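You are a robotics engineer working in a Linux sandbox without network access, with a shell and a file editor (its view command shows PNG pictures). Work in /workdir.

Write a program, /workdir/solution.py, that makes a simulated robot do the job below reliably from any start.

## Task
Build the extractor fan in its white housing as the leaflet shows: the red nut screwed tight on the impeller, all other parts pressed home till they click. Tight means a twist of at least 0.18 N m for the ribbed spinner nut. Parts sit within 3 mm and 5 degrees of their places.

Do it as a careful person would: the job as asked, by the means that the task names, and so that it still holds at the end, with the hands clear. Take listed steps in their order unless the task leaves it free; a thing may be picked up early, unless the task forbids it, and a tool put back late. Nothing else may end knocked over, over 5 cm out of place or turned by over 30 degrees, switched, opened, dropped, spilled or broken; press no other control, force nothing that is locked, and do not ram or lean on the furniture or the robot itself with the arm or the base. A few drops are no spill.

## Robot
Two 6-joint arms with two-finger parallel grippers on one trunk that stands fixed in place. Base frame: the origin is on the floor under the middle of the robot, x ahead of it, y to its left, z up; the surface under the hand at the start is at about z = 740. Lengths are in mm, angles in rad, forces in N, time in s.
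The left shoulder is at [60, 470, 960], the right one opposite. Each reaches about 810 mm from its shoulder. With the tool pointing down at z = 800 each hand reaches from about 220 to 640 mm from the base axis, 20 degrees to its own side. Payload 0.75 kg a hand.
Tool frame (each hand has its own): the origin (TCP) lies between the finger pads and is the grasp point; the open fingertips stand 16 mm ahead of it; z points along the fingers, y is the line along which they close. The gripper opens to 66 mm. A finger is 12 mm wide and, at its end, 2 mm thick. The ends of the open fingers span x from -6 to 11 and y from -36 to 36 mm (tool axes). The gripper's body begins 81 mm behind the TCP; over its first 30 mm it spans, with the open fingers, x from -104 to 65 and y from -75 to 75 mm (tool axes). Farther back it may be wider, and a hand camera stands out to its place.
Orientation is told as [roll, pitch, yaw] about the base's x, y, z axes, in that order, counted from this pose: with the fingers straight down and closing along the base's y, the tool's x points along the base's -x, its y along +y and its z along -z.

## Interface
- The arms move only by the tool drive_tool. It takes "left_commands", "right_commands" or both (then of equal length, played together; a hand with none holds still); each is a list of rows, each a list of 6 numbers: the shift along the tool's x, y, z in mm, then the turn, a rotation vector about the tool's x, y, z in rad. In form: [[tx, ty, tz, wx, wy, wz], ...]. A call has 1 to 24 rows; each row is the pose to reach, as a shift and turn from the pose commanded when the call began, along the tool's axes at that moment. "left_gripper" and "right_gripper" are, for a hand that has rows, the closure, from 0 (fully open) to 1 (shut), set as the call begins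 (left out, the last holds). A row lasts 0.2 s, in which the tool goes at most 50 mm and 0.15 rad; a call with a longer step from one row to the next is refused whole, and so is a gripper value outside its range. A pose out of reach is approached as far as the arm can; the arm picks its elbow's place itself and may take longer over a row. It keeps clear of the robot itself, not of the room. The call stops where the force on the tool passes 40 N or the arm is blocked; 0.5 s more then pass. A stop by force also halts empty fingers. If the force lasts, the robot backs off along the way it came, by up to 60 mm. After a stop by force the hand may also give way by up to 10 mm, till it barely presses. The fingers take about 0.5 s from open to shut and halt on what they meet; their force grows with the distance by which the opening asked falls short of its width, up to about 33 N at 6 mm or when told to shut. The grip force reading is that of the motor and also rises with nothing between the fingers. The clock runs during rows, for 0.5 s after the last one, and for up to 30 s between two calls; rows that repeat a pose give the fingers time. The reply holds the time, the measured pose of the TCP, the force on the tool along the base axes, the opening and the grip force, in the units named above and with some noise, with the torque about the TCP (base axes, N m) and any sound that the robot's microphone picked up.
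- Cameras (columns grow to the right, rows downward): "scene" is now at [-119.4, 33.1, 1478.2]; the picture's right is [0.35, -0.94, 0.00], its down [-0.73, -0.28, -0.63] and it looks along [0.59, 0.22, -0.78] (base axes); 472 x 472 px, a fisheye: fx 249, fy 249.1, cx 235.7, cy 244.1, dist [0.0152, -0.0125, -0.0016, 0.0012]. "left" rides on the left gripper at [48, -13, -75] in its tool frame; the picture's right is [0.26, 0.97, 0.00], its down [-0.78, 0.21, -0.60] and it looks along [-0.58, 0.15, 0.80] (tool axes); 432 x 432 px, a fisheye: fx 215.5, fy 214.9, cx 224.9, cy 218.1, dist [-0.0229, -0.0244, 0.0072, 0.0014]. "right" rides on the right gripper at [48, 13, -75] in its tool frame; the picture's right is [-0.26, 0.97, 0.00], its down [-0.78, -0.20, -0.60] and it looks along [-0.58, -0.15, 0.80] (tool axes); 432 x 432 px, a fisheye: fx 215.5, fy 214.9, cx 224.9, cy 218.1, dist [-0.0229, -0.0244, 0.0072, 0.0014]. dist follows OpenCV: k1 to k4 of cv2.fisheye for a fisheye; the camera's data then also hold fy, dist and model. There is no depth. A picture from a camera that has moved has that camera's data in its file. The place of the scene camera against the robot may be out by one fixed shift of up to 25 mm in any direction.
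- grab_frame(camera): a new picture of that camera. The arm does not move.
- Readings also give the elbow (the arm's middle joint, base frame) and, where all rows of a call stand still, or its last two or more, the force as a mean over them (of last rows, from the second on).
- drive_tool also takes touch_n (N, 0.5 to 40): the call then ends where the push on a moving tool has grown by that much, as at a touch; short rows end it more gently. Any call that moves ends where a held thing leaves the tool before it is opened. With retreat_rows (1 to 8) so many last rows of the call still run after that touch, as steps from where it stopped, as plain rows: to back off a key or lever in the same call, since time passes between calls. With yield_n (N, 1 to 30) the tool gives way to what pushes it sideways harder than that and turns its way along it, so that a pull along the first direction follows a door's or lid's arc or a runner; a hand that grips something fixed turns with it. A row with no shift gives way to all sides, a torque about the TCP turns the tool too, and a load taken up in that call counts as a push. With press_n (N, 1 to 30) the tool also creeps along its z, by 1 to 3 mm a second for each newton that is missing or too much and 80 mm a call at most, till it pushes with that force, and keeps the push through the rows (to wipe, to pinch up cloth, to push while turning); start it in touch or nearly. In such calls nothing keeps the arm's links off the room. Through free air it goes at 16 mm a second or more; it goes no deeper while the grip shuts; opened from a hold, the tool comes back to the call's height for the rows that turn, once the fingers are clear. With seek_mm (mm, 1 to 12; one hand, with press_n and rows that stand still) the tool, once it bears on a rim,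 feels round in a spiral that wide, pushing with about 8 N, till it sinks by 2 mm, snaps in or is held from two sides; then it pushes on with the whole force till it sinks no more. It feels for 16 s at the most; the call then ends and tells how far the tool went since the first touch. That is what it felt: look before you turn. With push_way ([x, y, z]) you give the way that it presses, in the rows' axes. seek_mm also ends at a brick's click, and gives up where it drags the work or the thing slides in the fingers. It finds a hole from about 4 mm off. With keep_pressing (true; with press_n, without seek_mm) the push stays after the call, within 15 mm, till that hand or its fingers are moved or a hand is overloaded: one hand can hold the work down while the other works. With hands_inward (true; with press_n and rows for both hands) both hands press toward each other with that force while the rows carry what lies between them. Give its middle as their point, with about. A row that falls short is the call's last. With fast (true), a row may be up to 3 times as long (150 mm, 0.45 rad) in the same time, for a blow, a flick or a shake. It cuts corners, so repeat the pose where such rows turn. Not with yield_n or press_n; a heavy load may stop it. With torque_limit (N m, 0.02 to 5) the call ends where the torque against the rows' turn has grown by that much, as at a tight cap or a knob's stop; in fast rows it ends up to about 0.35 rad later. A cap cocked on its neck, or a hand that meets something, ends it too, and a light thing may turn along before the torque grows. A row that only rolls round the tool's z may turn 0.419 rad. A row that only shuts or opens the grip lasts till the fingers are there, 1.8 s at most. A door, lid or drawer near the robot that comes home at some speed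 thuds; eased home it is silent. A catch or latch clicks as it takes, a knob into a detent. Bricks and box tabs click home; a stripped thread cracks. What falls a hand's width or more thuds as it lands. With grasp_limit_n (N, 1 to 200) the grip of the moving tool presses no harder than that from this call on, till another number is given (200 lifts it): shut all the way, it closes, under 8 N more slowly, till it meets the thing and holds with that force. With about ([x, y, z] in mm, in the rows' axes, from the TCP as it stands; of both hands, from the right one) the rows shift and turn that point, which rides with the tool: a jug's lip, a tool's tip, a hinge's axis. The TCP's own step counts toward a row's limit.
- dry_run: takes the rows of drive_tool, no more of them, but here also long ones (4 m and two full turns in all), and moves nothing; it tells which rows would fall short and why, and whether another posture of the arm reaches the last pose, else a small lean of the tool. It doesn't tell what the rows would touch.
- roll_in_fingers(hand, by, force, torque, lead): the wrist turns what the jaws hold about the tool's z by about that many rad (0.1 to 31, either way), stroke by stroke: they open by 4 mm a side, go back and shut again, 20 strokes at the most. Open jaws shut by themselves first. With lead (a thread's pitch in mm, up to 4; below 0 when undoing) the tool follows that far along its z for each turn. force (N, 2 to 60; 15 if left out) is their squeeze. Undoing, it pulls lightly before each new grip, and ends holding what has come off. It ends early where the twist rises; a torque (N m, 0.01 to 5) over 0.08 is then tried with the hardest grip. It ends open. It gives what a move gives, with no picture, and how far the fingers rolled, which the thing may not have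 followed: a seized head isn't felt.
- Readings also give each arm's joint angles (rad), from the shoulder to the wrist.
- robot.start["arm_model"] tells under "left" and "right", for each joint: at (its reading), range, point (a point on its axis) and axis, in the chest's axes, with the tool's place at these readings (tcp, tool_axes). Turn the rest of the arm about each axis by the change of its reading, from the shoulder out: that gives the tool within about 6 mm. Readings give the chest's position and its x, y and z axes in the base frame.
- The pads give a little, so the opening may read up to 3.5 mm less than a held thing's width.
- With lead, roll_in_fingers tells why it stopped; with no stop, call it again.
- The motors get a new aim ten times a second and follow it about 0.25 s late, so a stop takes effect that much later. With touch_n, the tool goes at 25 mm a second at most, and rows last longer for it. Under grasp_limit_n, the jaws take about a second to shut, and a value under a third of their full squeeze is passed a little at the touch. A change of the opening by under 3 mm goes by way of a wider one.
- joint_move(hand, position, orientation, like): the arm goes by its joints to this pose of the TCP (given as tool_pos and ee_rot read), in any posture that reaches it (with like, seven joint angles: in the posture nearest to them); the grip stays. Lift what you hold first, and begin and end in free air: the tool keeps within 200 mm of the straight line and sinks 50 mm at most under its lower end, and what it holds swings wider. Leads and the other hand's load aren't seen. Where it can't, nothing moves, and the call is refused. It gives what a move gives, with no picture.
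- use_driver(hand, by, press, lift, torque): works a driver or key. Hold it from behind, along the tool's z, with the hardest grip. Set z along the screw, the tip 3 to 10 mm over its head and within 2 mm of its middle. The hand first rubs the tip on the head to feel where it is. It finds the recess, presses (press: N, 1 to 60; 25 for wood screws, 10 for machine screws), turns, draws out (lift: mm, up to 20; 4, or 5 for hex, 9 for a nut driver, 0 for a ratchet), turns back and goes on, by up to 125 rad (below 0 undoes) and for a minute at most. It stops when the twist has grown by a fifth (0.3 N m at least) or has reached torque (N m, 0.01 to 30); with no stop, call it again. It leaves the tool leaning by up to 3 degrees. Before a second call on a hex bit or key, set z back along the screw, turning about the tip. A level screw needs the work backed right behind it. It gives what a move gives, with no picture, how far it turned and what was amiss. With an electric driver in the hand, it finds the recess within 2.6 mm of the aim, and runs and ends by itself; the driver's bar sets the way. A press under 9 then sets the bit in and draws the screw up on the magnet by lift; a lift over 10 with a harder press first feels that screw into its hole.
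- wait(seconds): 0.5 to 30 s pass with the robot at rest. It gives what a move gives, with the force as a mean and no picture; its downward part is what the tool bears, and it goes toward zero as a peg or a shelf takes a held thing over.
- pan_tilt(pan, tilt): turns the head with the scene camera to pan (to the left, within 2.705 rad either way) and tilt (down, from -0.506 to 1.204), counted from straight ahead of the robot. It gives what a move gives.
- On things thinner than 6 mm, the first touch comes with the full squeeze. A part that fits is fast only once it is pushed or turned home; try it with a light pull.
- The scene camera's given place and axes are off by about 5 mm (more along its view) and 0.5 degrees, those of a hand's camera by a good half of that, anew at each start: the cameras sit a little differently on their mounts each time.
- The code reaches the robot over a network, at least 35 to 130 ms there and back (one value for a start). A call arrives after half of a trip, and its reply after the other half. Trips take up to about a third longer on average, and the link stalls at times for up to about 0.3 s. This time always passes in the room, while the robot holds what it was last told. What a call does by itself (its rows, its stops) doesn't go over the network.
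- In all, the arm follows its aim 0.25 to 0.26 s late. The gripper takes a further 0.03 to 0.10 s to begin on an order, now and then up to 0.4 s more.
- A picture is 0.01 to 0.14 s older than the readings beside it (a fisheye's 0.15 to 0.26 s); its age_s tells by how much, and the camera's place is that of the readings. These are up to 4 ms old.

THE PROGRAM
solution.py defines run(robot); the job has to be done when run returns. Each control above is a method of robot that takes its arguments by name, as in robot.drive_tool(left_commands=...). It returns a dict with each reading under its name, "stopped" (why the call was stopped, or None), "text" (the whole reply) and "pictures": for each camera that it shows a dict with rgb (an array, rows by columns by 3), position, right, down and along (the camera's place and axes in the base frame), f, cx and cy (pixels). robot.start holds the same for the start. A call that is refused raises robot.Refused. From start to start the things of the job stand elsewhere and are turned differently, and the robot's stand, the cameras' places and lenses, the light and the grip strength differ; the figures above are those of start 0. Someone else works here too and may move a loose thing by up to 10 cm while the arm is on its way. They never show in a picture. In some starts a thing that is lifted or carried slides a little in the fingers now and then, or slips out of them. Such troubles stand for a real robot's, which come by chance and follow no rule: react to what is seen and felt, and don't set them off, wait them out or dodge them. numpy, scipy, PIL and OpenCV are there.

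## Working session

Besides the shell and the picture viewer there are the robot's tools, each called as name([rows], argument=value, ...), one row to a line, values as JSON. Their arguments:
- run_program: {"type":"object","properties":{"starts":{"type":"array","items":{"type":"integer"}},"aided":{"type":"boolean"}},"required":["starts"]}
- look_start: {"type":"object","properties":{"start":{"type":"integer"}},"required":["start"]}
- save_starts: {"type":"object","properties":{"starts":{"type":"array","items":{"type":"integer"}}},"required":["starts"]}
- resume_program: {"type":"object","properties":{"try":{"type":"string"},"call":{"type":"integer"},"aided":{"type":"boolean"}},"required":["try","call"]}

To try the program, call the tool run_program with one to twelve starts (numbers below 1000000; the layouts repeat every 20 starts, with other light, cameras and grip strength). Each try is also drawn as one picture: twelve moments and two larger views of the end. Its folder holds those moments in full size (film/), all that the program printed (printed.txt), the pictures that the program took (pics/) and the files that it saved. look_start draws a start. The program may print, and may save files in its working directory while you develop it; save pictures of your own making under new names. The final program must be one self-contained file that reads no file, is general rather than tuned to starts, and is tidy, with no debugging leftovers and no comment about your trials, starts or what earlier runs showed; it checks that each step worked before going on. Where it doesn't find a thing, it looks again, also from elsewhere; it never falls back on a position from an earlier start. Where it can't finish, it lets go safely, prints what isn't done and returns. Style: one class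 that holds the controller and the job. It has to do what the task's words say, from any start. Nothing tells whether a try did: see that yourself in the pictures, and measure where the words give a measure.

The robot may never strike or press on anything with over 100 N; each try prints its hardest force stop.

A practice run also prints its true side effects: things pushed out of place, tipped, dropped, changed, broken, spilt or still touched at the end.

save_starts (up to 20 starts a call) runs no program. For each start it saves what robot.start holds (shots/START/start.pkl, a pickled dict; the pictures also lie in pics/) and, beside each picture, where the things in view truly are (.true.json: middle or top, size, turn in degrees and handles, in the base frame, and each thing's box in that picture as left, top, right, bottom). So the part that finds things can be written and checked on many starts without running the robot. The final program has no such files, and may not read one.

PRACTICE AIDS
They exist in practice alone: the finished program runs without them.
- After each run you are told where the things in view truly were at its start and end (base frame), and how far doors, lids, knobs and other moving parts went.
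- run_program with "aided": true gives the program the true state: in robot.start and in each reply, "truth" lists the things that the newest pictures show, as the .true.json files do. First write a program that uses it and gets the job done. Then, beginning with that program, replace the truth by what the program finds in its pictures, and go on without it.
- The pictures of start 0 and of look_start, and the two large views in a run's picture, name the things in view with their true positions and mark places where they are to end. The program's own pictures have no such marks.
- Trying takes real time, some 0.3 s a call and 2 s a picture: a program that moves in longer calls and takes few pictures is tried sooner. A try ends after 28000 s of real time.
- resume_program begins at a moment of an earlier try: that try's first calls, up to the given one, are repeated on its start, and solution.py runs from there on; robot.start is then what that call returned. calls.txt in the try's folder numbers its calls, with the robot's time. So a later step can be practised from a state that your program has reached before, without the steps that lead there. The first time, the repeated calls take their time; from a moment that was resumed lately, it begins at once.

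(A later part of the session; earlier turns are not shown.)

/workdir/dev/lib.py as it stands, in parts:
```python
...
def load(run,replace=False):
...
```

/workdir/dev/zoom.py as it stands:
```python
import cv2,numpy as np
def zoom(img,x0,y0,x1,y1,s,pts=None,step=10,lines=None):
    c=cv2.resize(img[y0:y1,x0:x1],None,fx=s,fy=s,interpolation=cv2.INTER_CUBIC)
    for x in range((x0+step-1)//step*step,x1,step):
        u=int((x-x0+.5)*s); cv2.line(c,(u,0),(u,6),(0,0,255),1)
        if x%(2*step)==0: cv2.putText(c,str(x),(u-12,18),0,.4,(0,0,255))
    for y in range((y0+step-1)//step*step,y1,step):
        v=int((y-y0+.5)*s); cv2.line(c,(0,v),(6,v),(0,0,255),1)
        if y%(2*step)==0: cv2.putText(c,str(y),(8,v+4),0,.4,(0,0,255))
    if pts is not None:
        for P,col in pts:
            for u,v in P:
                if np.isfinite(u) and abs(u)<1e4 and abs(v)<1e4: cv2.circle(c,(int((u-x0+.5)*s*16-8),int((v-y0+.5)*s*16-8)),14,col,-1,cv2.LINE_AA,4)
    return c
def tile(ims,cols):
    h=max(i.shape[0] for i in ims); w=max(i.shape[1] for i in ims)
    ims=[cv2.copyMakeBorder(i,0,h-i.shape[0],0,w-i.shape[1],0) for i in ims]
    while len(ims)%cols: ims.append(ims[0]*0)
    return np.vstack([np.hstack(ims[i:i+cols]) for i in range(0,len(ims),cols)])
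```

```bash
cd /workdir && cat src/g_job.py src/h_slats.py src/i_build.py; cat dev/hooks.py dev/e14.py; cat mk.sh lg.sh st.sh
```

```text
    # ------------------------------------------------------------ the nut

    def nut_grip(self, hand, turn, height=2.):
        """The tool pose around the nut on the shaft, `turn` degrees off the arm's own direction."""
        axis = apply(self.places['nut'], [0, 0, height])
        axes = leaning(bearing(hand, axis) + turn, 48)
        return pose(axes, axis + 4 * unit(axes[:, 2] * [1, 1, 0]) - axes @ TIP)

    def grip_height(self, hand):
        """How far the fingertips are above the nut's foot."""
        return apply(self.tool(hand), TIP)[2] - self.places['nut'][2, 3]

    def nut_turn(self, hand):
        """By how many degrees the hand is turned off the arm's own direction to the nut."""
        return heading_of(self.tool(hand)) - bearing(hand, self.housing[:3, 3])

    def swing(self, hand, poses, **options):
        """Takes the hand through a row of true poses."""
        path = [self.arms[hand].q]
        for T in poses:
            path.append(self.motor_angles(hand, T, path[-1]))
        return self.follow(hand, path[1:], **options)

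    def watch_nut(self, hand):
        """Brings the other hand to where it sees the nut and is out of the way of the strokes."""
        self.watch(OTHER[hand], self.places['nut'][:3, 3],
                   [shift(z=z) @ self.nut_grip(hand, turn) for turn in (-42, -20, 0, 38) for z in (0, 25)])

    def surround_nut(self, hand, turn, height=2., within=2.):
        """Brings the open jaws to both sides of the nut on the shaft. Tells whether they are there."""
        goal = self.nut_grip(hand, turn, height)
        if norm(apply(self.tool(hand), TIP) - apply(goal, TIP)) > 14 or self.arms[hand].width < 30:
            self.go(hand, shift(z=25) @ goal, 40)
            self.move(hand, goal, 8)
        else:
            self.swing(hand, [self.nut_grip(hand, angle, height) for angle in steps(self.nut_turn(hand), turn, 8.5)])
        return self.settle(hand, goal, within, within, .04, tries=5) < 2 / within

    def turn_nut(self, hand, firm):
        """Grips the nut, turns it on and lets go. Tells whether the fingers kept to it, clear of the impeller.

        The hand bears down meanwhile, for a slight pull to the side is enough to unseat the motor.
        """
        arm, kept = self.arms[hand], False
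        self.bear(hand, 1., width=0, grasp_limit_n=7.5)
        if -1.5 < self.grip_height(hand) < 5.5:
            if firm:
                self.set_jaws(hand, 0, 2, grasp_limit_n=200)
            start, axis = self.tool(hand), self.housing[:3, 3]
            angles = steps(0, (-30 if firm else -38) - self.nut_turn(hand), 3.5 if firm else 5.5)
            self.swing(hand, [turned(start, rot_z(np.radians(angle)), axis) for angle in angles],
                       force=6.5 if firm else 2.)
            kept = arm.width > 21 and self.grip_height(hand) > -.8
        self.note('stroke', firm, kept, arm.width, apply(self.tool(hand), TIP) - self.places['nut'][:3, 3], self.catches, _nut(self) if firm else '')
        if firm or arm.unsure:
            self.bear(hand, width=35)
        else:
            self.set_jaws(hand, 35, 1)
        if arm.unsure:
            self.aim_exactly(hand, arm.aim)
        return kept

    def light_stroke(self, hand):
        self.press_home('nut')
        if self.surround_nut(hand, 38):
            self.turn_nut(hand, firm=False)

    def firm_stroke(self, hand):
        """One short stroke with the full grip. Tells whether the nut withstood it, so that the whole rotor turned."""
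        self.press_home('nut')
        if not self.surround_nut(hand, 10, height=3.2, within=1.2):
            return False
        before = self.blade_angle(hand)
        kept = self.turn_nut(hand, firm=True)
        gone = (before - self.blade_angle(hand) + .12) % MODELS['impeller'].period - .12
        self.note('blades', np.degrees(gone))
        return kept and gone > .1

    def blade_angle(self, hand):
        """The turn of the impeller on the shaft, or NaN if it isn't seen."""
        guesses = [self.places['impeller'] @ turn for turn in turns(8, MODELS['impeller'].period)]
        found = self.measure('impeller', guesses[0], [hand], [.7, .7, .7, 0, 0, .3], guesses[1:])
        return np.nan if found is None else yaw_of(found)

    def start_nut(self, hand, seat):
        """Stands the held nut on the shaft, with a grip so light that it finds its own way, and starts the thread."""
        self.set_jaws(hand, 0, 3, grasp_limit_n=1.5)
        self.measure_held(hand)
        self.approach(hand, seat, 13, .5)
        for _ in range(2):
            self.lower(hand, seat, 6.5, 0, step=1.5)
        self.arms[hand].part, self.places['nut'] = None, shift(z=7.5) @ seat
        self.watch_nut(hand)
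        self.turn_nut(hand, firm=False)

    def nut_height(self, hand):
        """Measures how far the nut on the shaft still stands off the impeller."""
        seat, last = self.housing @ shift(*JOBS['nut'].seat), self.places['nut']
        for _ in range(2):
            found = self.measure('nut', last, HANDS, [1.5, 1.5, 3, .02, .02, 0], [shift(z=-3) @ last])
            if found is not None and norm((found - seat)[:2, 3]) < 3.5:
                self.places['nut'] = shift(z=max((found - seat)[2, 3], 0)) @ seat
                return (found - seat)[2, 3]
            self.lift(hand, 20)
        self.seated.remove('nut')
        raise Setback('the nut is not on the shaft')

    def tighten_nut(self, hand):
        """Runs the nut down the shaft with light strokes, then pulls it tight with firm ones.

        The motor yields in its seat at about 0.25 N m, well above the twist that the nut needs. So the nut is tight
        once several firm strokes have turned the whole rotor instead of the nut.
        """
        if self.setbacks:
            self.watch_nut(hand)
            self.surround_nut(hand, 0)
        before, height = np.inf, self.nut_height(hand)
        while height > 1.3:
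            if height > before - .15:
                raise Setback('the nut does not run down the shaft')
            for _ in range(int(np.clip((height - .7) / STROKE, 4, 10))):
                self.light_stroke(hand)
                self.places['nut'] = shift(z=-.9 * STROKE) @ self.places['nut']
            before, height = height, self.nut_height(hand)
        self.note('checkpoint', 'nutdown')
        self.places['nut'] = self.housing @ shift(*JOBS['nut'].seat)
        for _ in range(int(max(height, 0) / STROKE) + 2):
            self.light_stroke(hand)
        withstood = 0
        for _ in range(24):
            if withstood < 5 and not self.cracked:
                withstood += self.firm_stroke(hand)
        tight = withstood == 5 and not self.cracked and self.nut_height(hand) < 1.5
        self.lift(hand, 35)
        if not tight:
            raise Setback('the nut is not tight')

    # ------------------------------------------------------------ the slats

    def least_sway(self, hand, slat, held, elbow):
        """By how many degrees a held slat has to tip about its length for the hand to reach this place; or None."""
        for sway in sorted(range(-20, 21, 2), key=abs):
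            tool = tipped(slat, sway, 0, 10) @ inverse(held)
            if all(self.reachable(hand, shift(z=z) @ tool, elbow=elbow) for z in (0, 25)):
                return sway

    def slat_seat(self, hand):
        """The held slat's pose in its slots, tipped as far as the arm's reach demands."""
        arm = self.arms[hand]
        seat = self.housing @ shift(*JOBS[arm.part].seat)
        sway = self.least_sway(hand, tipped(seat, 0, DIP), arm.held, .53)
        return tipped(seat, 20 if sway is None else sway, 0)

    def plan_slat(self, hand, name):
        """The grip on the next slat in the stand that needs the least tipping and stretching; or None."""
        job, options = JOBS[name], []
        notch, seat = self.places['stand'] @ shift(NOTCHES[self.stock[0]], 0, 10), self.housing @ shift(*job.seat)
        for lean, along, start in product(job.leans, (0, 15, 30, 49), turns(2, 2 * np.pi)):
            axes = leaning(-90, lean)
            held = inverse(pose(axes, job.corner + [0, along, 0] - axes @ TIP))
            sways = [self.least_sway(hand, notch @ start, held, .45), self.least_sway(hand, seat, held, .55)]
            goal = tipped(notch @ start, sways[0] or 0, 0, 14) @ inverse(held)
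            if None not in sways and self.room(goal, 22, self.obstacles(['stand'])) > 12:
                turn = abs(wrap(heading_of(goal) + 90, 360))
                stretch = max(.92 - self.motor_angles(hand, tipped(seat, sways[1], 0) @ inverse(held))[2], 0)
                options.append((abs(sways[0]) + abs(sways[1]) + 25 * stretch + along / 12 + abs(lean - 48) / 20 + turn / 90,
                                Record(goal=goal, held=held, square=not sways[0])))
        return min(options, key=lambda option: option[0])[1] if options else None

    def fetch_slat(self, name):
        """Draws the next slat out of the stand."""
        hand = JOBS[name].hand
        arm = self.arms[hand]
        for _ in range(6):
            if arm.part:
                return
            grip = 'stand' in self.places and self.plan_slat(hand, name)
            if not grip:
                self.locate('stand')
            elif self.close_in(hand, 'stand', grip.goal, 22, (80, 30, 6, 0)) is not None:
                self.bear(hand, rest=0)
                self.set_jaws(hand, 0 if grip.square else 3.5, 4, grasp_limit_n=200)
                self.note('gripped', name, arm.width, to_twist(grip.held) * [1, 1, 1, 57, 57, 57], grip.square)
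                self.lift(hand, 30, 8)
                self.set_jaws(hand, 0, 2)
                if 2 < arm.width < 6:
                    self.stock = self.stock[1:]
                    arm.part, arm.gripped, arm.held = name, arm.width, grip.held
                else:
                    self.set_jaws(hand, 22)
        raise Setback(f'the {name} could not be picked up')

    def slat_ends(self, name, seat, cameras):
        """How high a slat's left and right ends stand over their places, or None if it isn't seen at its slots."""
        guesses = [shift(y=(left - right) / 8, z=(left + right) / 2) @ tipped(seat, 0, (left - right) / 2.1)
                   for left, right in product((2, 6, 10, 14), repeat=2)]
        found = self.measure(name, guesses[0], cameras, [.6, 1.5, 2, .04, .003, .003], guesses[1:])
        return None if found is None else apply(inverse(seat) @ found, [[0, 60, 0], [0, -60, 0]])[:, 2]

    def insert_slat(self, hand):
        """Dips the held slat's far end into its slot, and slides it on till the near end drops in too."""
        name = self.arms[hand].part
        job = JOBS[name]
        for out in (0, 0, 1.3, -1.3):
            self.present(hand, self.slat_seat(hand))
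            seat = self.slat_seat(hand)
            aim = shift(x=out) @ seat
            dipped = tipped(aim, 0, DIP)
            self.approach(hand, self.swung(hand, dipped, 2.5), job.rim + 6)
            self.lower(hand, self.swung(hand, dipped, 2.5), 5, 2.5, step=2.5)
            self.sweep(hand, dipped, 2.5, 5, pull=12)
            for limit in (job.limit, job.limit + 3):
                self.lower(hand, aim, 4 if limit == job.limit else 1, limit, 2.5)
                self.bear(hand, 2.5)
                ends, offset = self.slat_ends(name, seat, [OTHER[hand]]), self.offset(hand, seat)
                self.note('ends', ends, offset[:3], np.degrees(self.arms[hand].q[2]))
                highest = offset[2] + 5 if ends is None else ends.max()
                if highest < job.rim - 3 and abs(offset[0]) < 4:
                    return
                if highest > job.rim - .5:
                    break
            self.lift(hand, 22, 5)
        raise Setback(f'the {name} did not go into its slots')

    def fit_slat(self, name):
        """Takes a slat from the stand to its slots, and sees to it that both of its ends are down in them."""
        job = JOBS[name]
        seat = self.housing @ shift(*job.seat)
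        if name in self.places:
            self.rest(job.hand)
            self.watch(OTHER[job.hand], seat[:3, 3], [])
        else:
            self.fetch_slat(name)
            self.insert_slat(job.hand)
            self.release(job.hand)
        ends = self.slat_ends(name, seat, HANDS)
        self.note('ends', ends)
        if ends is None:
            raise Setback(f'the {name} is not in its slots')
        self.places[name] = seat
        if ends.max() > job.rim - 3:
            self.press(name, 4., drag=9 * np.sign(ends[1] - ends[0]))
            raise Setback(f'the {name} caught on the rim of a slot')

    # ------------------------------------------------------------ the job

    def fit_part(self, name):
        """Puts one part in and makes it fast, going on from wherever an earlier attempt left off."""
        hand = JOBS[name].hand
        if name not in self.seated:
            if name in SLATS:
                self.fit_slat(name)
            else:
                seat = self.fetch(name)
                self.present(hand, seat)
                if name == 'nut':
                    self.start_nut(hand, seat)
                else:
                    self.insert(hand, seat)
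                    self.release(hand)
                    self.places[name] = self.housing @ shift(*JOBS[name].seat)
            self.seated.append(name)
            self.note('checkpoint', name.split()[0] + 'in')
        if name == 'nut':
            self.tighten_nut(hand)
        elif name in ('capacitor', 'timer', 'switch') + SLATS:
            self.press(name, 10. if name in SLATS else FIRMLY)
        self.press_home(name)

    def fit_all(self):
        """Fits the parts in the leaflet's order, each with a few attempts."""
        for name in JOBS:
            self.setbacks = 0
            while name not in self.done:
                try:
                    self.fit_part(name)
                    self.done.append(name)
                    self.note('RESULT', name, self.catches)
                    self.note('checkpoint', name.split()[0])
                except (Setback, self.robot.Refused) as reason:
                    self.note('Setback', reason)
                    self.setbacks += 1
                    if self.setbacks > 4:
                        raise
                    print(f'Trying again: {reason}.')

    def withdraw(self):
        """Sets down whatever is still held and takes both hands clear of the work."""
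        for hand, arm in self.arms.items():
            with suppress(Setback, self.robot.Refused):
                if arm.part:
                    self.put_down(hand)
            with suppress(Setback, self.robot.Refused):
                self.rest(hand)

    def build(self):
        try:
            self.learn_arms()
            self.survey('right', ('cover', 'nut', 'capacitor', 'timer', 'switch'))
            self.rest('right')
            self.survey('left', ('stand', 'impeller', 'motor'))
            self.note('checkpoint', 'survey')
            self.fit_all()
            print('The fan is built.')
        except (Setback, self.robot.Refused) as reason:
            print(f'Stopped: {reason}. Not done:', ', '.join(name for name in JOBS if name not in self.done))
        self.withdraw()

import sys as _sys, pickle as _pickle, traceback as _tb, time as _time, base64 as _b64
np.set_printoptions(precision=2,suppress=True,linewidth=220,legacy='1.25')
_LOG=open('log.txt','w'); _PICS=[]
def _fmt(a):
    if isinstance(a,np.ndarray) and a.shape==(4,4): return 'T'+str(np.round(np.r_[a[:3,3],np.degrees(to_twist(a)[3:])],1))
    if isinstance(a,(float,np.floating)): return '%.2f'%a
    return str(a).replace('\n','')
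def _state(b): return {k:v for k,v in vars(b).items() if k not in('robot','reply')}
def _note(self,*a):
    if a[0]=='picture':
        p=a[1]; p.index=len(_PICS); _PICS.append(p); p.tools={h:self.tool(h) for h in HANDS}; p.places=dict(self.places); p.held={h:(x.part,x.held) for h,x in self.arms.items()}; a=('picture',p.index,p.hand)
    if a[0]=='checkpoint':
        self.call('wait',seconds=.5); _pickle.dump((self.robot.n,_state(self)),open('ck_%s.pkl'%a[1],'wb'))
    _LOG.write('%.1f c%d '%(self.reply['time'],getattr(self.robot,'n',0))+' '.join(_fmt(x) for x in a)+'\n'); _LOG.flush()
FanBuilder.note=_note
class _Count:
    def __init__(s,r): s._r=r; s.n=0; s.start=r.start; s.Refused=r.Refused; s.replies=[]; s.last=r.start
    def __getattr__(s,k):
        f=getattr(s._r,k)
        def g(**kw):
            r=f(**kw); s.n+=1
            s.replies.append((k,kw,{a:b for a,b in r.items() if a!='pictures'}))
            if k=='drive_tool':
                for h in HANDS:
                    if h+'_commands' not in kw and norm(np.array(r[h+'_tool_pos'])-s.last[h+'_tool_pos'])>4: _LOG.write('   c%d !! BUMP %s %s\n'%(s.n,h,np.array(r[h+'_tool_pos'])-s.last[h+'_tool_pos']))
            if 'left_tool_pos' in r: s.last=r
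            extra=[l for l in r['text'].split('\n') if not any(l.startswith(w) for w in ('left','right','time','chest','head','taken','stops so','waited'))]
            if extra: _LOG.write('   c%d !! %s\n'%(s.n,' | '.join(extra)[:300]))
            if k=='grab_frame' and r.get('truth'):
                T=r['truth']['things'] if isinstance(r['truth'],dict) else r['truth']
                now={(t['name'],*t['centre'],t['yaw'],t['tilt']) for t in T}; new=now-getattr(_Count,'seen',set()); _Count.seen=now|getattr(_Count,'seen',set())
                if new and s.n>8: _LOG.write('   truth '+'; '.join('%s %d %d %d y%d t%d'%((t[0].replace('fan ','').replace(' module','').replace('ribbed spinner ','').replace('grille ',''),)+t[1:]) for t in sorted(new))+'\n')
            return r
        return g
def _dump(b):
    pics=[{k:(v.astype(np.uint8) if k=='rgb' else None if k=='classes' else v) for k,v in vars(p).items() if not k.startswith('_')} for p in _PICS]
    _pickle.dump(dict(pics=pics,replies=b.robot.replies,state=_state(b)),open('dump.pkl','wb'))
def run(robot):
    b=FanBuilder(_Count(robot))
    if _RESUME:
        _Count.seen={(t['name'],*t['centre'],t['yaw'],t['tilt']) for t in robot.start.get('truth') or []}
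        b.robot.n,st=_pickle.loads(_b64.b64decode(_RESUME)); st.pop("sounds",0); b.__dict__.update(st); b.take_reading(robot.start)
    try: experiment(b)
    except Exception: _LOG.write(' '.join('%s:%d'%(f.name,f.lineno) for f in _tb.extract_tb(_sys.exc_info()[2]))+' Error '+repr(_sys.exc_info()[1])+'\n'); print(_tb.format_exc()[-120:])
    _LOG.flush(); _dump(b)
def _nut(b,h='right'):
    T={t['name']:t for t in b.robot.grab_frame(camera=h).get('truth') or []}
    g=lambda n:T[n]['yaw'] if n in T else float('nan')
    n,m,i=g('ribbed spinner nut'),g('fan motor'),g('fan impeller')
    return 'n%.0f m%.0f i%.0f D%.0f z%s'%(n,m,i,(n-m+180)%360-180,T.get('ribbed spinner nut',{}).get('foot_top_z',[0])[0])
def experiment(b):
    if not _RESUME: return b.build()
    try: b.fit_all()
    except Setback as e: print('Stopped',e)
    b.withdraw()
#!/bin/bash
# mk.sh experiment [run checkpoint]
cd /workdir; cat src/[a-y]_*.py dev/hooks.py dev/$1.py > solution.py
if [ -n "$2" ]; then f=$(ls -d runs/$2* | head -1)/ck_$3.pkl; echo "_RESUME='$(base64 -w0 $f)'" >> solution.py; python3 -c "import pickle;print('$f call',pickle.load(open('$f','rb'))[0])"; else echo "_RESUME=None" >> solution.py; fi
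python3 -c "import ast;ast.parse(open('solution.py').read())"
#!/bin/bash
grep -v -E "housing (left|right)|picture|calibrated| go |align|watch${2:+|$2}" $(ls -d /workdir/runs/$1* | head -1)/log.txt | cut -d' ' -f2- | tr -s ' ' | cut -c1-190
#!/bin/bash
for d in /workdir/runs/$1*; do echo "$(basename $d): $(grep -E "Error|stopped in|heard: .*(thud|crack)|Setback|refused" $d/log.txt | sed -E 's/^[0-9.]+ //; s/ slat//; s/\(the readings.*//; s/; the comm.*//' | tr -s ' ' | cut -c1-200 | tr '\n' ';') | $(grep RESULT $d/log.txt | awk '{printf "%s ",$2}') | D: $(grep -E "stroke True" $d/log.txt | grep -o -E "D-?[0-9]+" | tr -d D | tr '\n' ' ')"; done
```

```bash
cd /workdir && ls runs | tail -20; ./lg.sh 063_start51 "settled|lower" | sed -n '/RESULT impeller/,$p' | head -60; cat dev/t61.py; cat dev/lib.py
```

```text
056_start32
057_start32
058_start32
059_start32
060_start32
061_start32
062_start28
062_start35
062_start36
062_start38
062_start43
062_start45
063_start35
063_start45
063_start50
063_start51
063_start52
063_start53
063_start54
063_start55
c168 RESULT impeller 1
c169 checkpoint impeller
 truth impeller 581 1 801 y-105 t0
c172 near nut 0.64 29 0.09 T[ 415.8 -352.8 743.4 0. -0. -0. ]
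c175 near nut 0.75 41 0.43 T[ 415.1 -353.5 744.5 0. -0. -0. ]
c178 near nut 0.73 43 0.31 T[ 415.1 -353.5 744.4 0. -0. -0. ]
c182 gripped nut 24.50
 truth nut 581 1 843 y-91 t1
c195 measure nut 0.72 38 [ 1.23 1.77 -0.19 -1.12 -0.07 -0. ] T[ 1. 0.8 30.6 -1.5 0.3 -6.4] [27, 17, 23, 2, 1, 18]
 truth nut 582 1 844 y-91 t0
 truth nut 582 1 845 y-91 t0
c201 measure nut 0.71 36 [ 0.28 0.13 0.7 0.33 0.13 -0. ] T[ 2.3 0.6 31.9 -1.4 -0. -6.3] [25, 18, 20, 3, 1, 7]
 c209 !! stopped (right hand): the held thing left the tool; the commanded pose is now the measured one
c210 Setback the nut slipped out of the fingers
 truth nut 580 0 830 y-91 t0
c218 spot nut 0.00 0.00 0 T[ 449.5 -128.2 740. 0. 0. 0. ]
c218 spot nut 0.00 0.00 0 T[ 449.5 -128.2 740. 0. 0. 0. ]
c218 spot nut 0.00 0.00 0 T[ 449.5 -128.2 740. 0. 0. 0. ]
c230 spot nut 0.00 0.00 0 T[244. 96. 740. 0. 0. 0.]
c230 spot nut 0.00 0.00 0 T[244. 96. 740. 0. 0. 0.]
c230 spot nut 0.00 0.00 0 T[244. 96. 740. 0. 0. 0.]
c242 spot nut 0.00 0.00 0 T[244. -96. 740. 0. 0. 0.]
c242 spot nut 0.00 0.00 0 T[244. -96. 740. 0. 0. 0.]
c242 spot nut 0.00 0.00 0 T[244. -96. 740. 0. 0. 0.]
c242 Setback the nut was not found
c254 spot nut 0.00 0.00 0 T[244. 96. 740. 0. 0. 0.]
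c254 spot nut 0.00 0.00 0 T[244. 96. 740. 0. 0. 0.]
c254 spot nut 0.00 0.00 0 T[244. 96. 740. 0. 0. 0.]
c266 spot nut 0.00 0.00 0 T[244. -96. 740. 0. 0. 0.]
c266 spot nut 0.00 0.00 0 T[244. -96. 740. 0. 0. 0.]
c266 spot nut 0.00 0.00 0 T[244. -96. 740. 0. 0. 0.]
c266 Setback the nut was not found
c278 spot nut 0.00 0.00 0 T[244. 96. 740. 0. 0. 0.]
c278 spot nut 0.00 0.00 0 T[244. 96. 740. 0. 0. 0.]
c278 spot nut 0.00 0.00 0 T[244. 96. 740. 0. 0. 0.]
c290 spot nut 0.00 0.00 0 T[244. -96. 740. 0. 0. 0.]
c290 spot nut 0.00 0.00 0 T[244. -96. 740. 0. 0. 0.]
c290 spot nut 0.00 0.00 0 T[244. -96. 740. 0. 0. 0.]
c290 Setback the nut was not found
c302 spot nut 0.00 0.00 0 T[244. 96. 740. 0. 0. 0.]
c302 spot nut 0.00 0.00 0 T[244. 96. 740. 0. 0. 0.]
c302 spot nut 0.00 0.00 0 T[244. 96. 740. 0. 0. 0.]
c314 spot nut 0.00 0.00 0 T[244. -96. 740. 0. 0. 0.]
c314 spot nut 0.00 0.00 0 T[244. -96. 740. 0. 0. 0.]
c314 spot nut 0.00 0.00 0 T[244. -96. 740. 0. 0. 0.]
c314 Setback the nut was not found
exec(open('/workdir/dev/lib.py').read())
for spec in sys.argv[1:]:
    run,h,a,z=spec.split(':'); h={'l':'left','r':'right'}[h]
    P,d=load(run); b=d['b']; R=d['replies']; print(spec)
    for i in range(int(a),int(z)+1):
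        k,kw,r=R[i-1]
        if k in('grab_frame','wait') or (k=='drive_tool' and h+'_commands' not in kw): continue
        b.take_reading(r); T=b.tool(h)
        print(i,k[:1],len(kw.get(h+'_commands',[])),'g%.2f'%kw[h+'_gripper'] if h+'_gripper' in kw else '',(apply(T,TIP)-b.housing[:3,3]).round(1),'sw%.0f'%np.degrees(np.arcsin(T[2,1])),r[h+'_grip_width'],np.round(r[h+'_force']),[l[7:] for l in r['text'].split('\n') if l.startswith('heard')] or '')
import sys,glob,pickle,os
sys.path.insert(0,'/workdir/dev')
open('/tmp/all.py','w').write(''.join(open(f).read() for f in sorted(glob.glob('/workdir/src/[a-y]_*.py'))));exec(compile(open('/tmp/all.py').read(),'/tmp/all.py','exec'))
from zoom import tile
np.set_printoptions(precision=2,suppress=True,linewidth=200,legacy='1.25')
def load(run,replace=False):
    d=pickle.load(open(sorted(glob.glob(f'/workdir/runs/{run}*'))[0]+'/dump.pkl','rb'))
    P=[Record(**p) for p in d['pics']]
    for p in P: p.rgb=p.rgb.astype(np.float32)
    b=FanBuilder.__new__(FanBuilder); b.__dict__.update(d['state']); d['b']=b
    if replace:
        for p in P:
            if hasattr(p,'hand'): p.tool=forward(p.hand,b.true_angles(p.hand,p.q)); p.pose=p.tool@b.arms[p.hand].mount
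    return P,d
def view(p,centre,half,size=400,up=(0,0,1),marks=(),gain=1.):
    """pinhole crop looking at centre, half-size in mm, upright"""
    eye=p.pose[:3,3]; z=unit(np.asarray(centre,float)-eye); x=unit(np.cross(z,up)); y=np.cross(z,x); dist=norm(np.asarray(centre)-eye)
    u=(np.arange(size)+.5-size/2)/(size/2)*half
    X=np.asarray(centre)+u[None,:,None]*x+u[:,None,None]*y
    uv=project(p,X).astype(np.float32)
    im=cv2.remap(p.rgb,uv[...,0],uv[...,1],cv2.INTER_CUBIC)
    im=np.clip(255*(np.clip(im,0,255)/255)**(1/gain),0,255).astype(np.uint8)[...,::-1].copy()
    for pts,col in marks:
        d=np.asarray(pts)-eye
        if not len(d): continue
        d=d/(d@z)[:,None]*dist
        for a,b in zip(d@x,d@y):
            if abs(a)<half and abs(b)<half: cv2.circle(im,(int((a/half+1)*size/2*16-8),int((b/half+1)*size/2*16-8)),12,col,-1,cv2.LINE_AA,4)
    cv2.putText(im,'%s%d d%d'%(getattr(p,'hand','s')[0],getattr(p,'index',0),dist),(2,12),0,.45,(0,255,255))
    return im
def show(ims,cols,name='a'): cv2.imwrite(f'/workdir/v/{name}.png',tile(ims,cols))
def outline(p,model,T,col=(0,255,0),blockers=(),spacing=2.):
    return (apply(T,edge_points(p,model,T,blockers,spacing).points),col)
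def crop_ray(p,centre,half,u,v,size=400):
    eye=p.pose[:3,3]; z=unit(np.asarray(centre,float)-eye); x=unit(np.cross(z,(0,0,1))); y=np.cross(z,x)
    return eye,unit(np.asarray(centre)+((u%size)/size*2-1)*half*x+((v%size)/size*2-1)*half*y-eye)
def tri(rs):
    A=sum(np.eye(3)-np.outer(d,d) for e,d in rs); b=sum((np.eye(3)-np.outer(d,d))@e for e,d in rs); X=np.linalg.solve(A,b)
    return X,np.array([norm(np.cross(X-e,d)) for e,d in rs])
def on_axis(ray,xy,r=0.):
    """height where the ray meets the near side of a vertical cylinder (r=0: the axis)"""
    e,d=ray; t=(np.asarray(xy)-e[:2])@d[:2]/(d[:2]@d[:2])-r/norm(d[:2]); return (e+t*d)[2]
def on_z(ray,z):
    e,d=ray; return e+d*(z-e[2])/d[2]
def fit_dims(make,x0,pics,T,spread,free=None,reaches=(3,2,1.5,1.5),cam=.003,blockers=(),hold=2.):
    """fits model dimensions (dict) with the pose and small camera turns"""
    x=dict(x0); free=list(x) if free is None else free; pics=[Record(**vars(p)) for p in pics]; told=[p.pose.copy() for p in pics]; T0=T.copy()
    for reach in reaches:
        m=make(x); E=[match_edges(p,edge_points(p,m,T,blockers,2.),reach) for p in pics]
        rows=[];res=[];W=[]; n=len(free)+6+3*len(pics)
        for i,(p,e) in enumerate(zip(pics,E)):
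            err=edge_error(p,e,T); J=np.zeros((len(err),n))
            for k,key in enumerate(free):
                e2=edge_points(p,make({**x,key:x[key]+.15}),T,blockers,.25); e1=edge_points(p,m,T,blockers,.25)
                from scipy.spatial import cKDTree
                f=lambda ee:(lambda j:((ee.pixels[j]-e.pixels)*e.normal).sum(1))(cKDTree(np.c_[ee.points,ee.normal*3,ee.colour*3]).query(np.c_[e.points,e.normal*3,e.colour*3])[1])
                J[:,k]=np.clip((f(e2)-f(e1))/.15,-4,4)
            for k in range(6): J[:,len(free)+k]=(err-edge_error(p,e,T@from_twist(np.eye(6)[k]*1e-4)))/1e-4
            for k in range(3):
                q=Record(**vars(p)); q.pose=p.pose@from_twist(np.eye(6)[3+k]*1e-4); J[:,len(free)+6+3*i+k]=(err-edge_error(q,e,T))/1e-4
            rows.append(J);res.append(err);W.append(e.weight/(1+(err/(reach/3))**2))
        J=np.vstack(rows);r=np.concatenate(res);W=np.concatenate(W)
        sp=np.r_[[hold]*len(free),np.maximum(spread,1e-6),[cam]*3*len(pics)]
        cur=np.r_[[x[k]-x0[k] for k in free],to_twist(inverse(T0)@T),np.concatenate([to_twist(inverse(a)@p.pose)[3:] for a,p in zip(told,pics)])]
        Hs=J.T@(J*W[:,None])+np.diag(sp**-2.); dx=np.linalg.solve(Hs,J.T@(W*r)-cur/sp**2)
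        for k,key in enumerate(free): x[key]+=dx[k]
        T=T@from_twist(dx[len(free):len(free)+6])
        for i,p in enumerate(pics): p.pose=p.pose@from_twist(np.r_[0,0,0,dx[len(free)+6+3*i:][:3]])
    sd=np.sqrt(np.diag(np.linalg.inv(Hs)))
    print(' '.join('%s=%.2f(%.2f)'%(k,x[k],s) for k,s in zip(free,sd)),'| at',T[:3,3],'yaw %.1f'%np.degrees(yaw_of(T)),'rms %.2f'%np.sqrt((W*r*r).sum()/W.sum()))
    return x,T,pics
def ortho(p,T,x0,x1,y0,y1,s,z=0.,gain=1.,grid=10):
    xs=np.arange(x1,x0,-1/s); ys=np.arange(y1,y0,-1/s); Y,X=np.meshgrid(ys,xs)
    uv=project(p,apply(T,np.stack([X,Y,np.full_like(X,z)],-1))).astype(np.float32)
    im=cv2.remap(p.rgb,uv[...,0],uv[...,1],cv2.INTER_CUBIC); im=(255*(np.clip(im,0,255)/255)**(1/gain)).astype(np.uint8)[...,::-1].copy()
    if grid:
        for x in range(int(np.ceil(x0/grid))*grid,int(x1)+1,grid):
            for y in range(int(np.ceil(y0/grid))*grid,int(y1)+1,grid): cv2.circle(im,(int(round((y1-y)*s)),int(round((x1-x)*s))),2 if x==0 or y==0 else 1,(0,0,255),-1)
    return im
import json
def truth(start):
    T={}
    for f in glob.glob(f'/workdir/shots/{start%20}/pics/*.true.json'):
        for t in json.load(open(f))['things']: T[(t['name'],tuple(t['centre']))]=t
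    out={}
    for key,nm in (('motor','motor'),('impeller','impeller'),('nut','nut'),('capac','capacitor'),('timer','timer'),('switch','switch'),('cover','cover'),('grille','slat')):
        L=sorted([t for (n,c),t in T.items() if key in n],key=lambda t:t['centre'][0])
        for i,t in enumerate(L): out[nm+(str(i) if nm=='slat' else '')]=pose(rot_z(np.radians(t['yaw']+90)),[*t['centre'][:2],t['foot_top_z'][0]])
    return out
```

```bash
cd /workdir && ./lg.sh 063_start53 "lower" | sed -n '/checkpoint survey/,$p' | head -60; ./lg.sh 063_start53 "lower" | tail -5; grep -l "slipped" runs/*/log.txt
```

```text
c86 checkpoint survey
c89 near motor 0.72 124 0.01 T[411.6 86.4 740.9 -0. 0. 0. ]
c92 near motor 0.73 155 0.72 T[411.6 86.4 741.6 0. 0. 0. ]
c95 near motor 0.71 176 0.03 T[411.5 86.3 741.5 0. 0. -0. ]
c96 settled left 1 [ 0.19 0.18 0.13 -0.27 -0.47 -0.11]
c98 gripped motor 6.90
c99 Setback the motor slipped out of the fingers
 truth motor 363 54 761 y-61 t90
c102 near motor 0.10 17 0.28 T[406.1 83.6 740. 0. -0. 0. ]
c109 spot motor 0.29 0.23 23 T[535.9 182.3 740. -0. 0. 0. ]
c109 spot motor 0.28 0.24 23 T[544.7 206.6 740. -0. 0. 0. ]
c109 spot motor 0.08 0.12 31 T[372.7 54.8 740. 0. -0. -0. ]
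c121 spot motor 0.11 0.24 38 T[478.6 288.1 740. 0. 0. -0. ]
c121 spot motor 0.10 0.31 83 T[560.2 207.6 740. 0. 0. 0. ]
c121 spot motor 0.08 0.33 45 T[553.3 323.8 740. -0. -0. -0. ]
c133 spot motor 0.21 0.24 46 T[361.6 51.3 740. -0. 0. 0. ]
c133 spot motor 0.18 0.16 20 T[ 693.1 -292. 739.8 0. -0. 0. ]
c133 spot motor 0.14 0.32 7 T[ 579.5 -294.4 740. 0. -0. -0. ]
c133 Setback the motor was not found
c145 spot motor 0.12 0.15 32 T[573.8 122.2 740. -0. 0. -0. ]
c145 spot motor 0.11 0.19 35 T[554.6 323.6 739.9 -0. -0. 0. ]
c145 spot motor 0.10 0.26 55 T[443.8 357.2 739.9 -0. -0. -0. ]
c157 spot motor 0.25 0.10 20 T[ 691.4 -300.5 739.8 0. -0. -0. ]
c157 spot motor 0.16 0.30 31 T[366.9 40.1 740. -0. 0. 0. ]
c157 spot motor 0.16 0.13 17 T[550.9 -93.2 740. 0. 0. -0. ]
c157 Setback the motor was not found
c169 spot motor 0.23 0.17 16 T[569.7 122.4 739.9 -0. 0. 0. ]
c169 spot motor 0.12 0.20 41 T[445. 358.1 739.9 -0. -0. -0. ]
c172 near motor 0.13 14 0.04 T[443.9 359. 740.1 -0. -0. -0. ]
c179 spot motor 0.36 0.34 28 T[573.8 221.6 740.4 0. 0. -0. ]
c179 spot motor 0.19 0.19 14 T[514. 401. 739.9 -0. -0. 0. ]
c179 spot motor 0.18 0.20 17 T[549. 224.8 740.3 0. 0. 0. ]
c191 spot motor 0.09 0.20 23 T[547.2 340.1 740. -0. -0. -0. ]
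c191 spot motor 0.09 0.17 40 T[545.5 182.5 740. -0. 0. -0. ]
c191 spot motor 0.08 0.27 65 T[578.1 211.2 740. 0. 0. 0. ]
c203 spot motor 0.24 0.08 21 T[ 698.9 -299.6 740. 0. -0. 0. ]
c203 spot motor 0.17 0.16 13 T[363.9 45.8 740.1 -0. 0. -0. ]
c206 near motor 0.10 16 0.74 T[366.2 42.7 740.3 -0. 0. -0. ]
c213 spot motor 0.20 0.17 44 T[358. 59. 739.8 -0. 0. 0. ]
c213 spot motor 0.08 0.18 45 T[382.5 65.1 740.2 0. -0. 0. ]
c213 spot motor 0.02 0.12 30 T[368.5 86.4 740. -0. 0. -0. ]
c225 spot motor 0.15 0.18 24 T[574.7 100.6 740.2 0. 0. -0. ]
c231 spot motor 0.14 0.23 58 T[553.8 182.8 740. 0. 0. -0. ]
c231 spot motor 0.13 0.10 26 T[559.2 153.9 740. -0. -0. 0. ]
c231 spot motor 0.05 0.05 4 T[683.7 121.3 739.8 0. -0. -0. ]
c243 spot motor 0.28 0.17 16 T[570.4 123.1 739.9 -0. -0. 0. ]
c243 spot motor 0.12 0.20 42 T[444.4 358.7 739.9 -0. -0. 0. ]
c243 spot motor 0.10 0.22 39 T[391.1 78.7 740. 0. 0. -0. ]
c255 spot motor 0.20 0.14 29 T[364.7 45.4 740. -0. -0. -0. ]
c255 spot motor 0.18 0.22 27 T[ 691. -292.1 739.8 -0. -0. 0. ]
c255 spot motor 0.16 0.10 11 T[558.2 -93.7 740.1 -0. -0. -0. ]
c255 Setback the motor was not found
c267 spot motor 0.10 0.17 21 T[551.6 330.5 740. -0. -0. -0. ]
c267 spot motor 0.10 0.33 90 T[560.1 206.7 740.1 -0. 0. 0. ]
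c267 spot motor 0.09 0.25 40 T[478.7 290. 740. -0. 0. -0. ]
c279 spot motor 0.23 0.09 17 T[ 691.2 -304.1 739.8 0. -0. -0. ]
c279 spot motor 0.16 0.21 23 T[367.3 39. 740. 0. 0. -0. ]
c279 spot motor 0.11 0.07 10 T[547.8 -94.3 739.9 0. -0. -0. ]
c279 Setback the motor was not found
c267 spot motor 0.09 0.25 40 T[478.7 290. 740. -0. 0. -0. ]
c279 spot motor 0.23 0.09 17 T[ 691.2 -304.1 739.8 0. -0. -0. ]
c279 spot motor 0.16 0.21 23 T[367.3 39. 740. 0. 0. -0. ]
c279 spot motor 0.11 0.07 10 T[547.8 -94.3 739.9 0. -0. -0. ]
c279 Setback the motor was not found
runs/048_start6/log.txt
runs/050_start31/log.txt
runs/063_start51/log.txt
runs/063_start53/log.txt
```

```bash
cd /workdir && cat > dev/t64.py <<'EOF'
exec(open('/workdir/dev/lib.py').read())
run,a,z=sys.argv[1].split(':')
P,d=load(run); R=d['replies']
for i in range(int(a),int(z)+1):
    k,kw,r=R[i-1]
    print('---',i,k,{x:(len(y) if 'commands' in x else y) for x,y in kw.items() if x not in('like','orientation','position')})
    print(' | '.join(l for l in r['text'].split('\n') if not any(w in l for w in('joint angles','elbow','chest','head','moment',(sys.argv[2] if len(sys.argv)>2 else 'zzz')))))
EOF
python3 dev/t64.py 063_start53:97:100 right; python3 dev/t64.py 063_start51:202:210 left; grep -B6 -A3 slipped runs/048_start6/log.txt | cut -c1-200;  grep -B6 -A3 slipped runs/050_start31/log.txt | cut -c1-200; cat runs/063_start53/printed.txt | tail -30; ls runs/063_start53 runs/063_start53/film
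```

```text
--- 97 drive_tool {'left_gripper': 0.7272727272727273, 'left_commands': 1}
time: 144.1 | left_tool_pos: [419.8, 89.0, 808.8] | left_ee_rot: [-0.07, -0.735, -1.052] | left_force: [-3.6, 3.2, 1.2] | left_grip_width: 17.9 | left_finger_force: 0.1 | left joints allow a turn about the tool's z of: [1.222, -4.887]
--- 98 drive_tool {'grasp_limit_n': 200, 'left_gripper': 1.0, 'left_commands': 3}
time: 145.5 | left_tool_pos: [420.6, 88.4, 809.5] | left_ee_rot: [-0.064, -0.74, -1.058] | left_force: [-0.4, 2.2, 0.2] | left_mean force: [-1.26, 2.02, 0.17] | left_grip_width: 6.9 | left_finger_force: 33.1 | left joints allow a turn about the tool's z of: [1.222, -4.887]
--- 99 drive_tool {'left_commands': 6}
time: 147.6 | left_tool_pos: [420.0, 85.1, 916.4] | left_ee_rot: [-0.075, -0.749, -1.065] | left_force: [-0.3, 0.5, -5.3] | left_grip_width: 0.0 | left_finger_force: 26.6 | left joints allow a turn about the tool's z of: [1.92, -4.014]
--- 100 drive_tool {'left_gripper': 0.0, 'left_commands': 4}
time: 149.2 | left_tool_pos: [420.7, 87.4, 878.6] | left_ee_rot: [-0.061, -0.749, -1.066] | left_force: [1.9, -0.3, 4.0] | left_grip_width: 65.9 | left_finger_force: 0.0 | left joints allow a turn about the tool's z of: [1.745, -4.363]
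--- 202 drive_tool {'right_commands': 2}
time: 259.8 | right_tool_pos: [581.8, -4.7, 854.1] | right_ee_rot: [0.047, -0.792, 0.679] | right_force: [15.9, 14.6, -3.7] | right_grip_width: 25.2 | right_finger_force: 3.6 | right joints allow a turn about the tool's z of: [2.967, -2.967]
--- 203 drive_tool {'right_commands': 2}
time: 260.7 | right_tool_pos: [580.8, -5.9, 846.3] | right_ee_rot: [0.058, -0.798, 0.666] | right_force: [4.1, 2.8, 3.8] | right_grip_width: 25.2 | right_finger_force: 3.7 | right joints allow a turn about the tool's z of: [2.967, -2.967]
--- 204 joint_move {'hand': 'right'}
time: 262.0 | right_tool_pos: [580.7, -6.0, 843.5] | right_ee_rot: [0.051, -0.787, 0.677] | right_force: [-13.4, -11.6, 1.9] | right_grip_width: 25.2 | right_finger_force: 2.3
--- 205 joint_move {'hand': 'right'}
time: 262.9 | right_tool_pos: [580.7, -5.6, 843.8] | right_ee_rot: [0.051, -0.785, 0.678] | right_force: [-2.3, -1.8, -5.5] | right_grip_width: 25.5 | right_finger_force: 2.8
--- 206 joint_move {'hand': 'right'}
time: 263.6 | right_tool_pos: [581.9, -4.1, 849.5] | right_ee_rot: [0.05, -0.803, 0.676] | right_force: [16.7, 13.5, -3.7] | right_grip_width: 25.5 | right_finger_force: 2.4
--- 207 joint_move {'hand': 'right'}
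time: 264.5 | right_tool_pos: [581.3, -5.4, 845.3] | right_ee_rot: [0.058, -0.794, 0.674] | right_force: [1.8, 0.3, 3.2] | right_grip_width: 25.8 | right_finger_force: 2.5
--- 208 joint_move {'hand': 'right'}
time: 265.3 | right_tool_pos: [582.2, -4.7, 848.0] | right_ee_rot: [0.059, -0.794, 0.668] | right_force: [-2.0, -1.6, -6.0] | right_grip_width: 24.5 | right_finger_force: 0.0
--- 209 joint_move {'hand': 'right'}
time: 266.4 | right_tool_pos: [583.1, -3.8, 852.5] | right_ee_rot: [0.049, -0.808, 0.674] | right_force: [-4.9, -4.0, 0.2] | right_grip_width: 13.9 | right_finger_force: 0.6
--- 210 drive_tool {'right_commands': 2}
time: 267.4 | right_tool_pos: [581.1, -4.9, 853.5] | right_ee_rot: [0.056, -0.798, 0.677] | right_force: [9.8, 9.6, -3.8] | right_grip_width: 0.0 | right_finger_force: 13.9 | right joints allow a turn about the tool's z of: [2.967, -2.967]
1747.1 c1270 picture 296 right
1747.1 c1270 align left 0.74 95 [-0.03  0.23  0.57  0.02 -0.03  0.05]
1747.1 c1270 align right 0.65 142 [ 0.03 -2.31  1.3   0.14  0.08 -0.02]
1747.1 c1270 measure fifth slat 0.62 121 [-0.17 -2.14  0.55 -6.9  -0.17 -0.27] T[-40.   -1.6  53.   -6.7   0.2  -0. ] [46, 75, 38, 19, 34, 26, 34, 56]
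1756.3 c1279 settled left 8 [ 2.37 -1.38  5.79  0.37  0.41 -0.38]
   c1280 !! heard: pop
1757.3 c1280 Setback the fifth slat slipped out of the fingers
run:1710 experiment:1720 build:1662 fit_all:1635 fit_part:1613 fetch_slat:1581 plan_slat:1559 Error IndexError('tuple index out of range')
189.3 c137 near impeller 0.65 272 0.26 T[614.1 178.6 742.3  -0.   -0.   12.5]
191.8 c140 picture 33 left
191.8 c140 near impeller 0.59 273 0.61 T[613.9 179.1 743.   -0.   -0.   12.7]
194.1 c142 settled left 2 [ 0.98 -0.22 -0.15 -0.15 -0.31  0.01]
196.8 c144 gripped impeller 23.70
196.8 c144 go left 21.93 6.71 T[580.2   2.3 878.5  50.  130.4 -19.1]
198.9 c145 Setback the impeller slipped out of the fingers
198.9 c145 go left 48.50 0.00 T[615.6 177.8 846.2  56.7 128.1 -21.8]
   truth impeller 623 169 753 y-122 t0
201.6 c148 picture 34 left
Trying again: the motor slipped out of the fingers.
Trying again: the motor was not found.
Trying again: the motor was not found.
Trying again: the motor was not found.
Stopped: the motor was not found. Not done: motor, impeller, nut, capacitor, timer, switch, cover, first slat, second slat, third slat, fourth slat, fifth slat
runs/063_start53:
calls.txt
ck_survey.pkl
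dump.pkl
film
film.png
log.txt
pics
printed.txt
solution.py

runs/063_start53/film:
00_0s.png
01_19s.png
02_46s.png
03_66s.png
04_93s.png
05_118s.png
06_148s.png
07_176s.png
08_222s.png
09_266s.png
10_334s.png
11_383s.png
```

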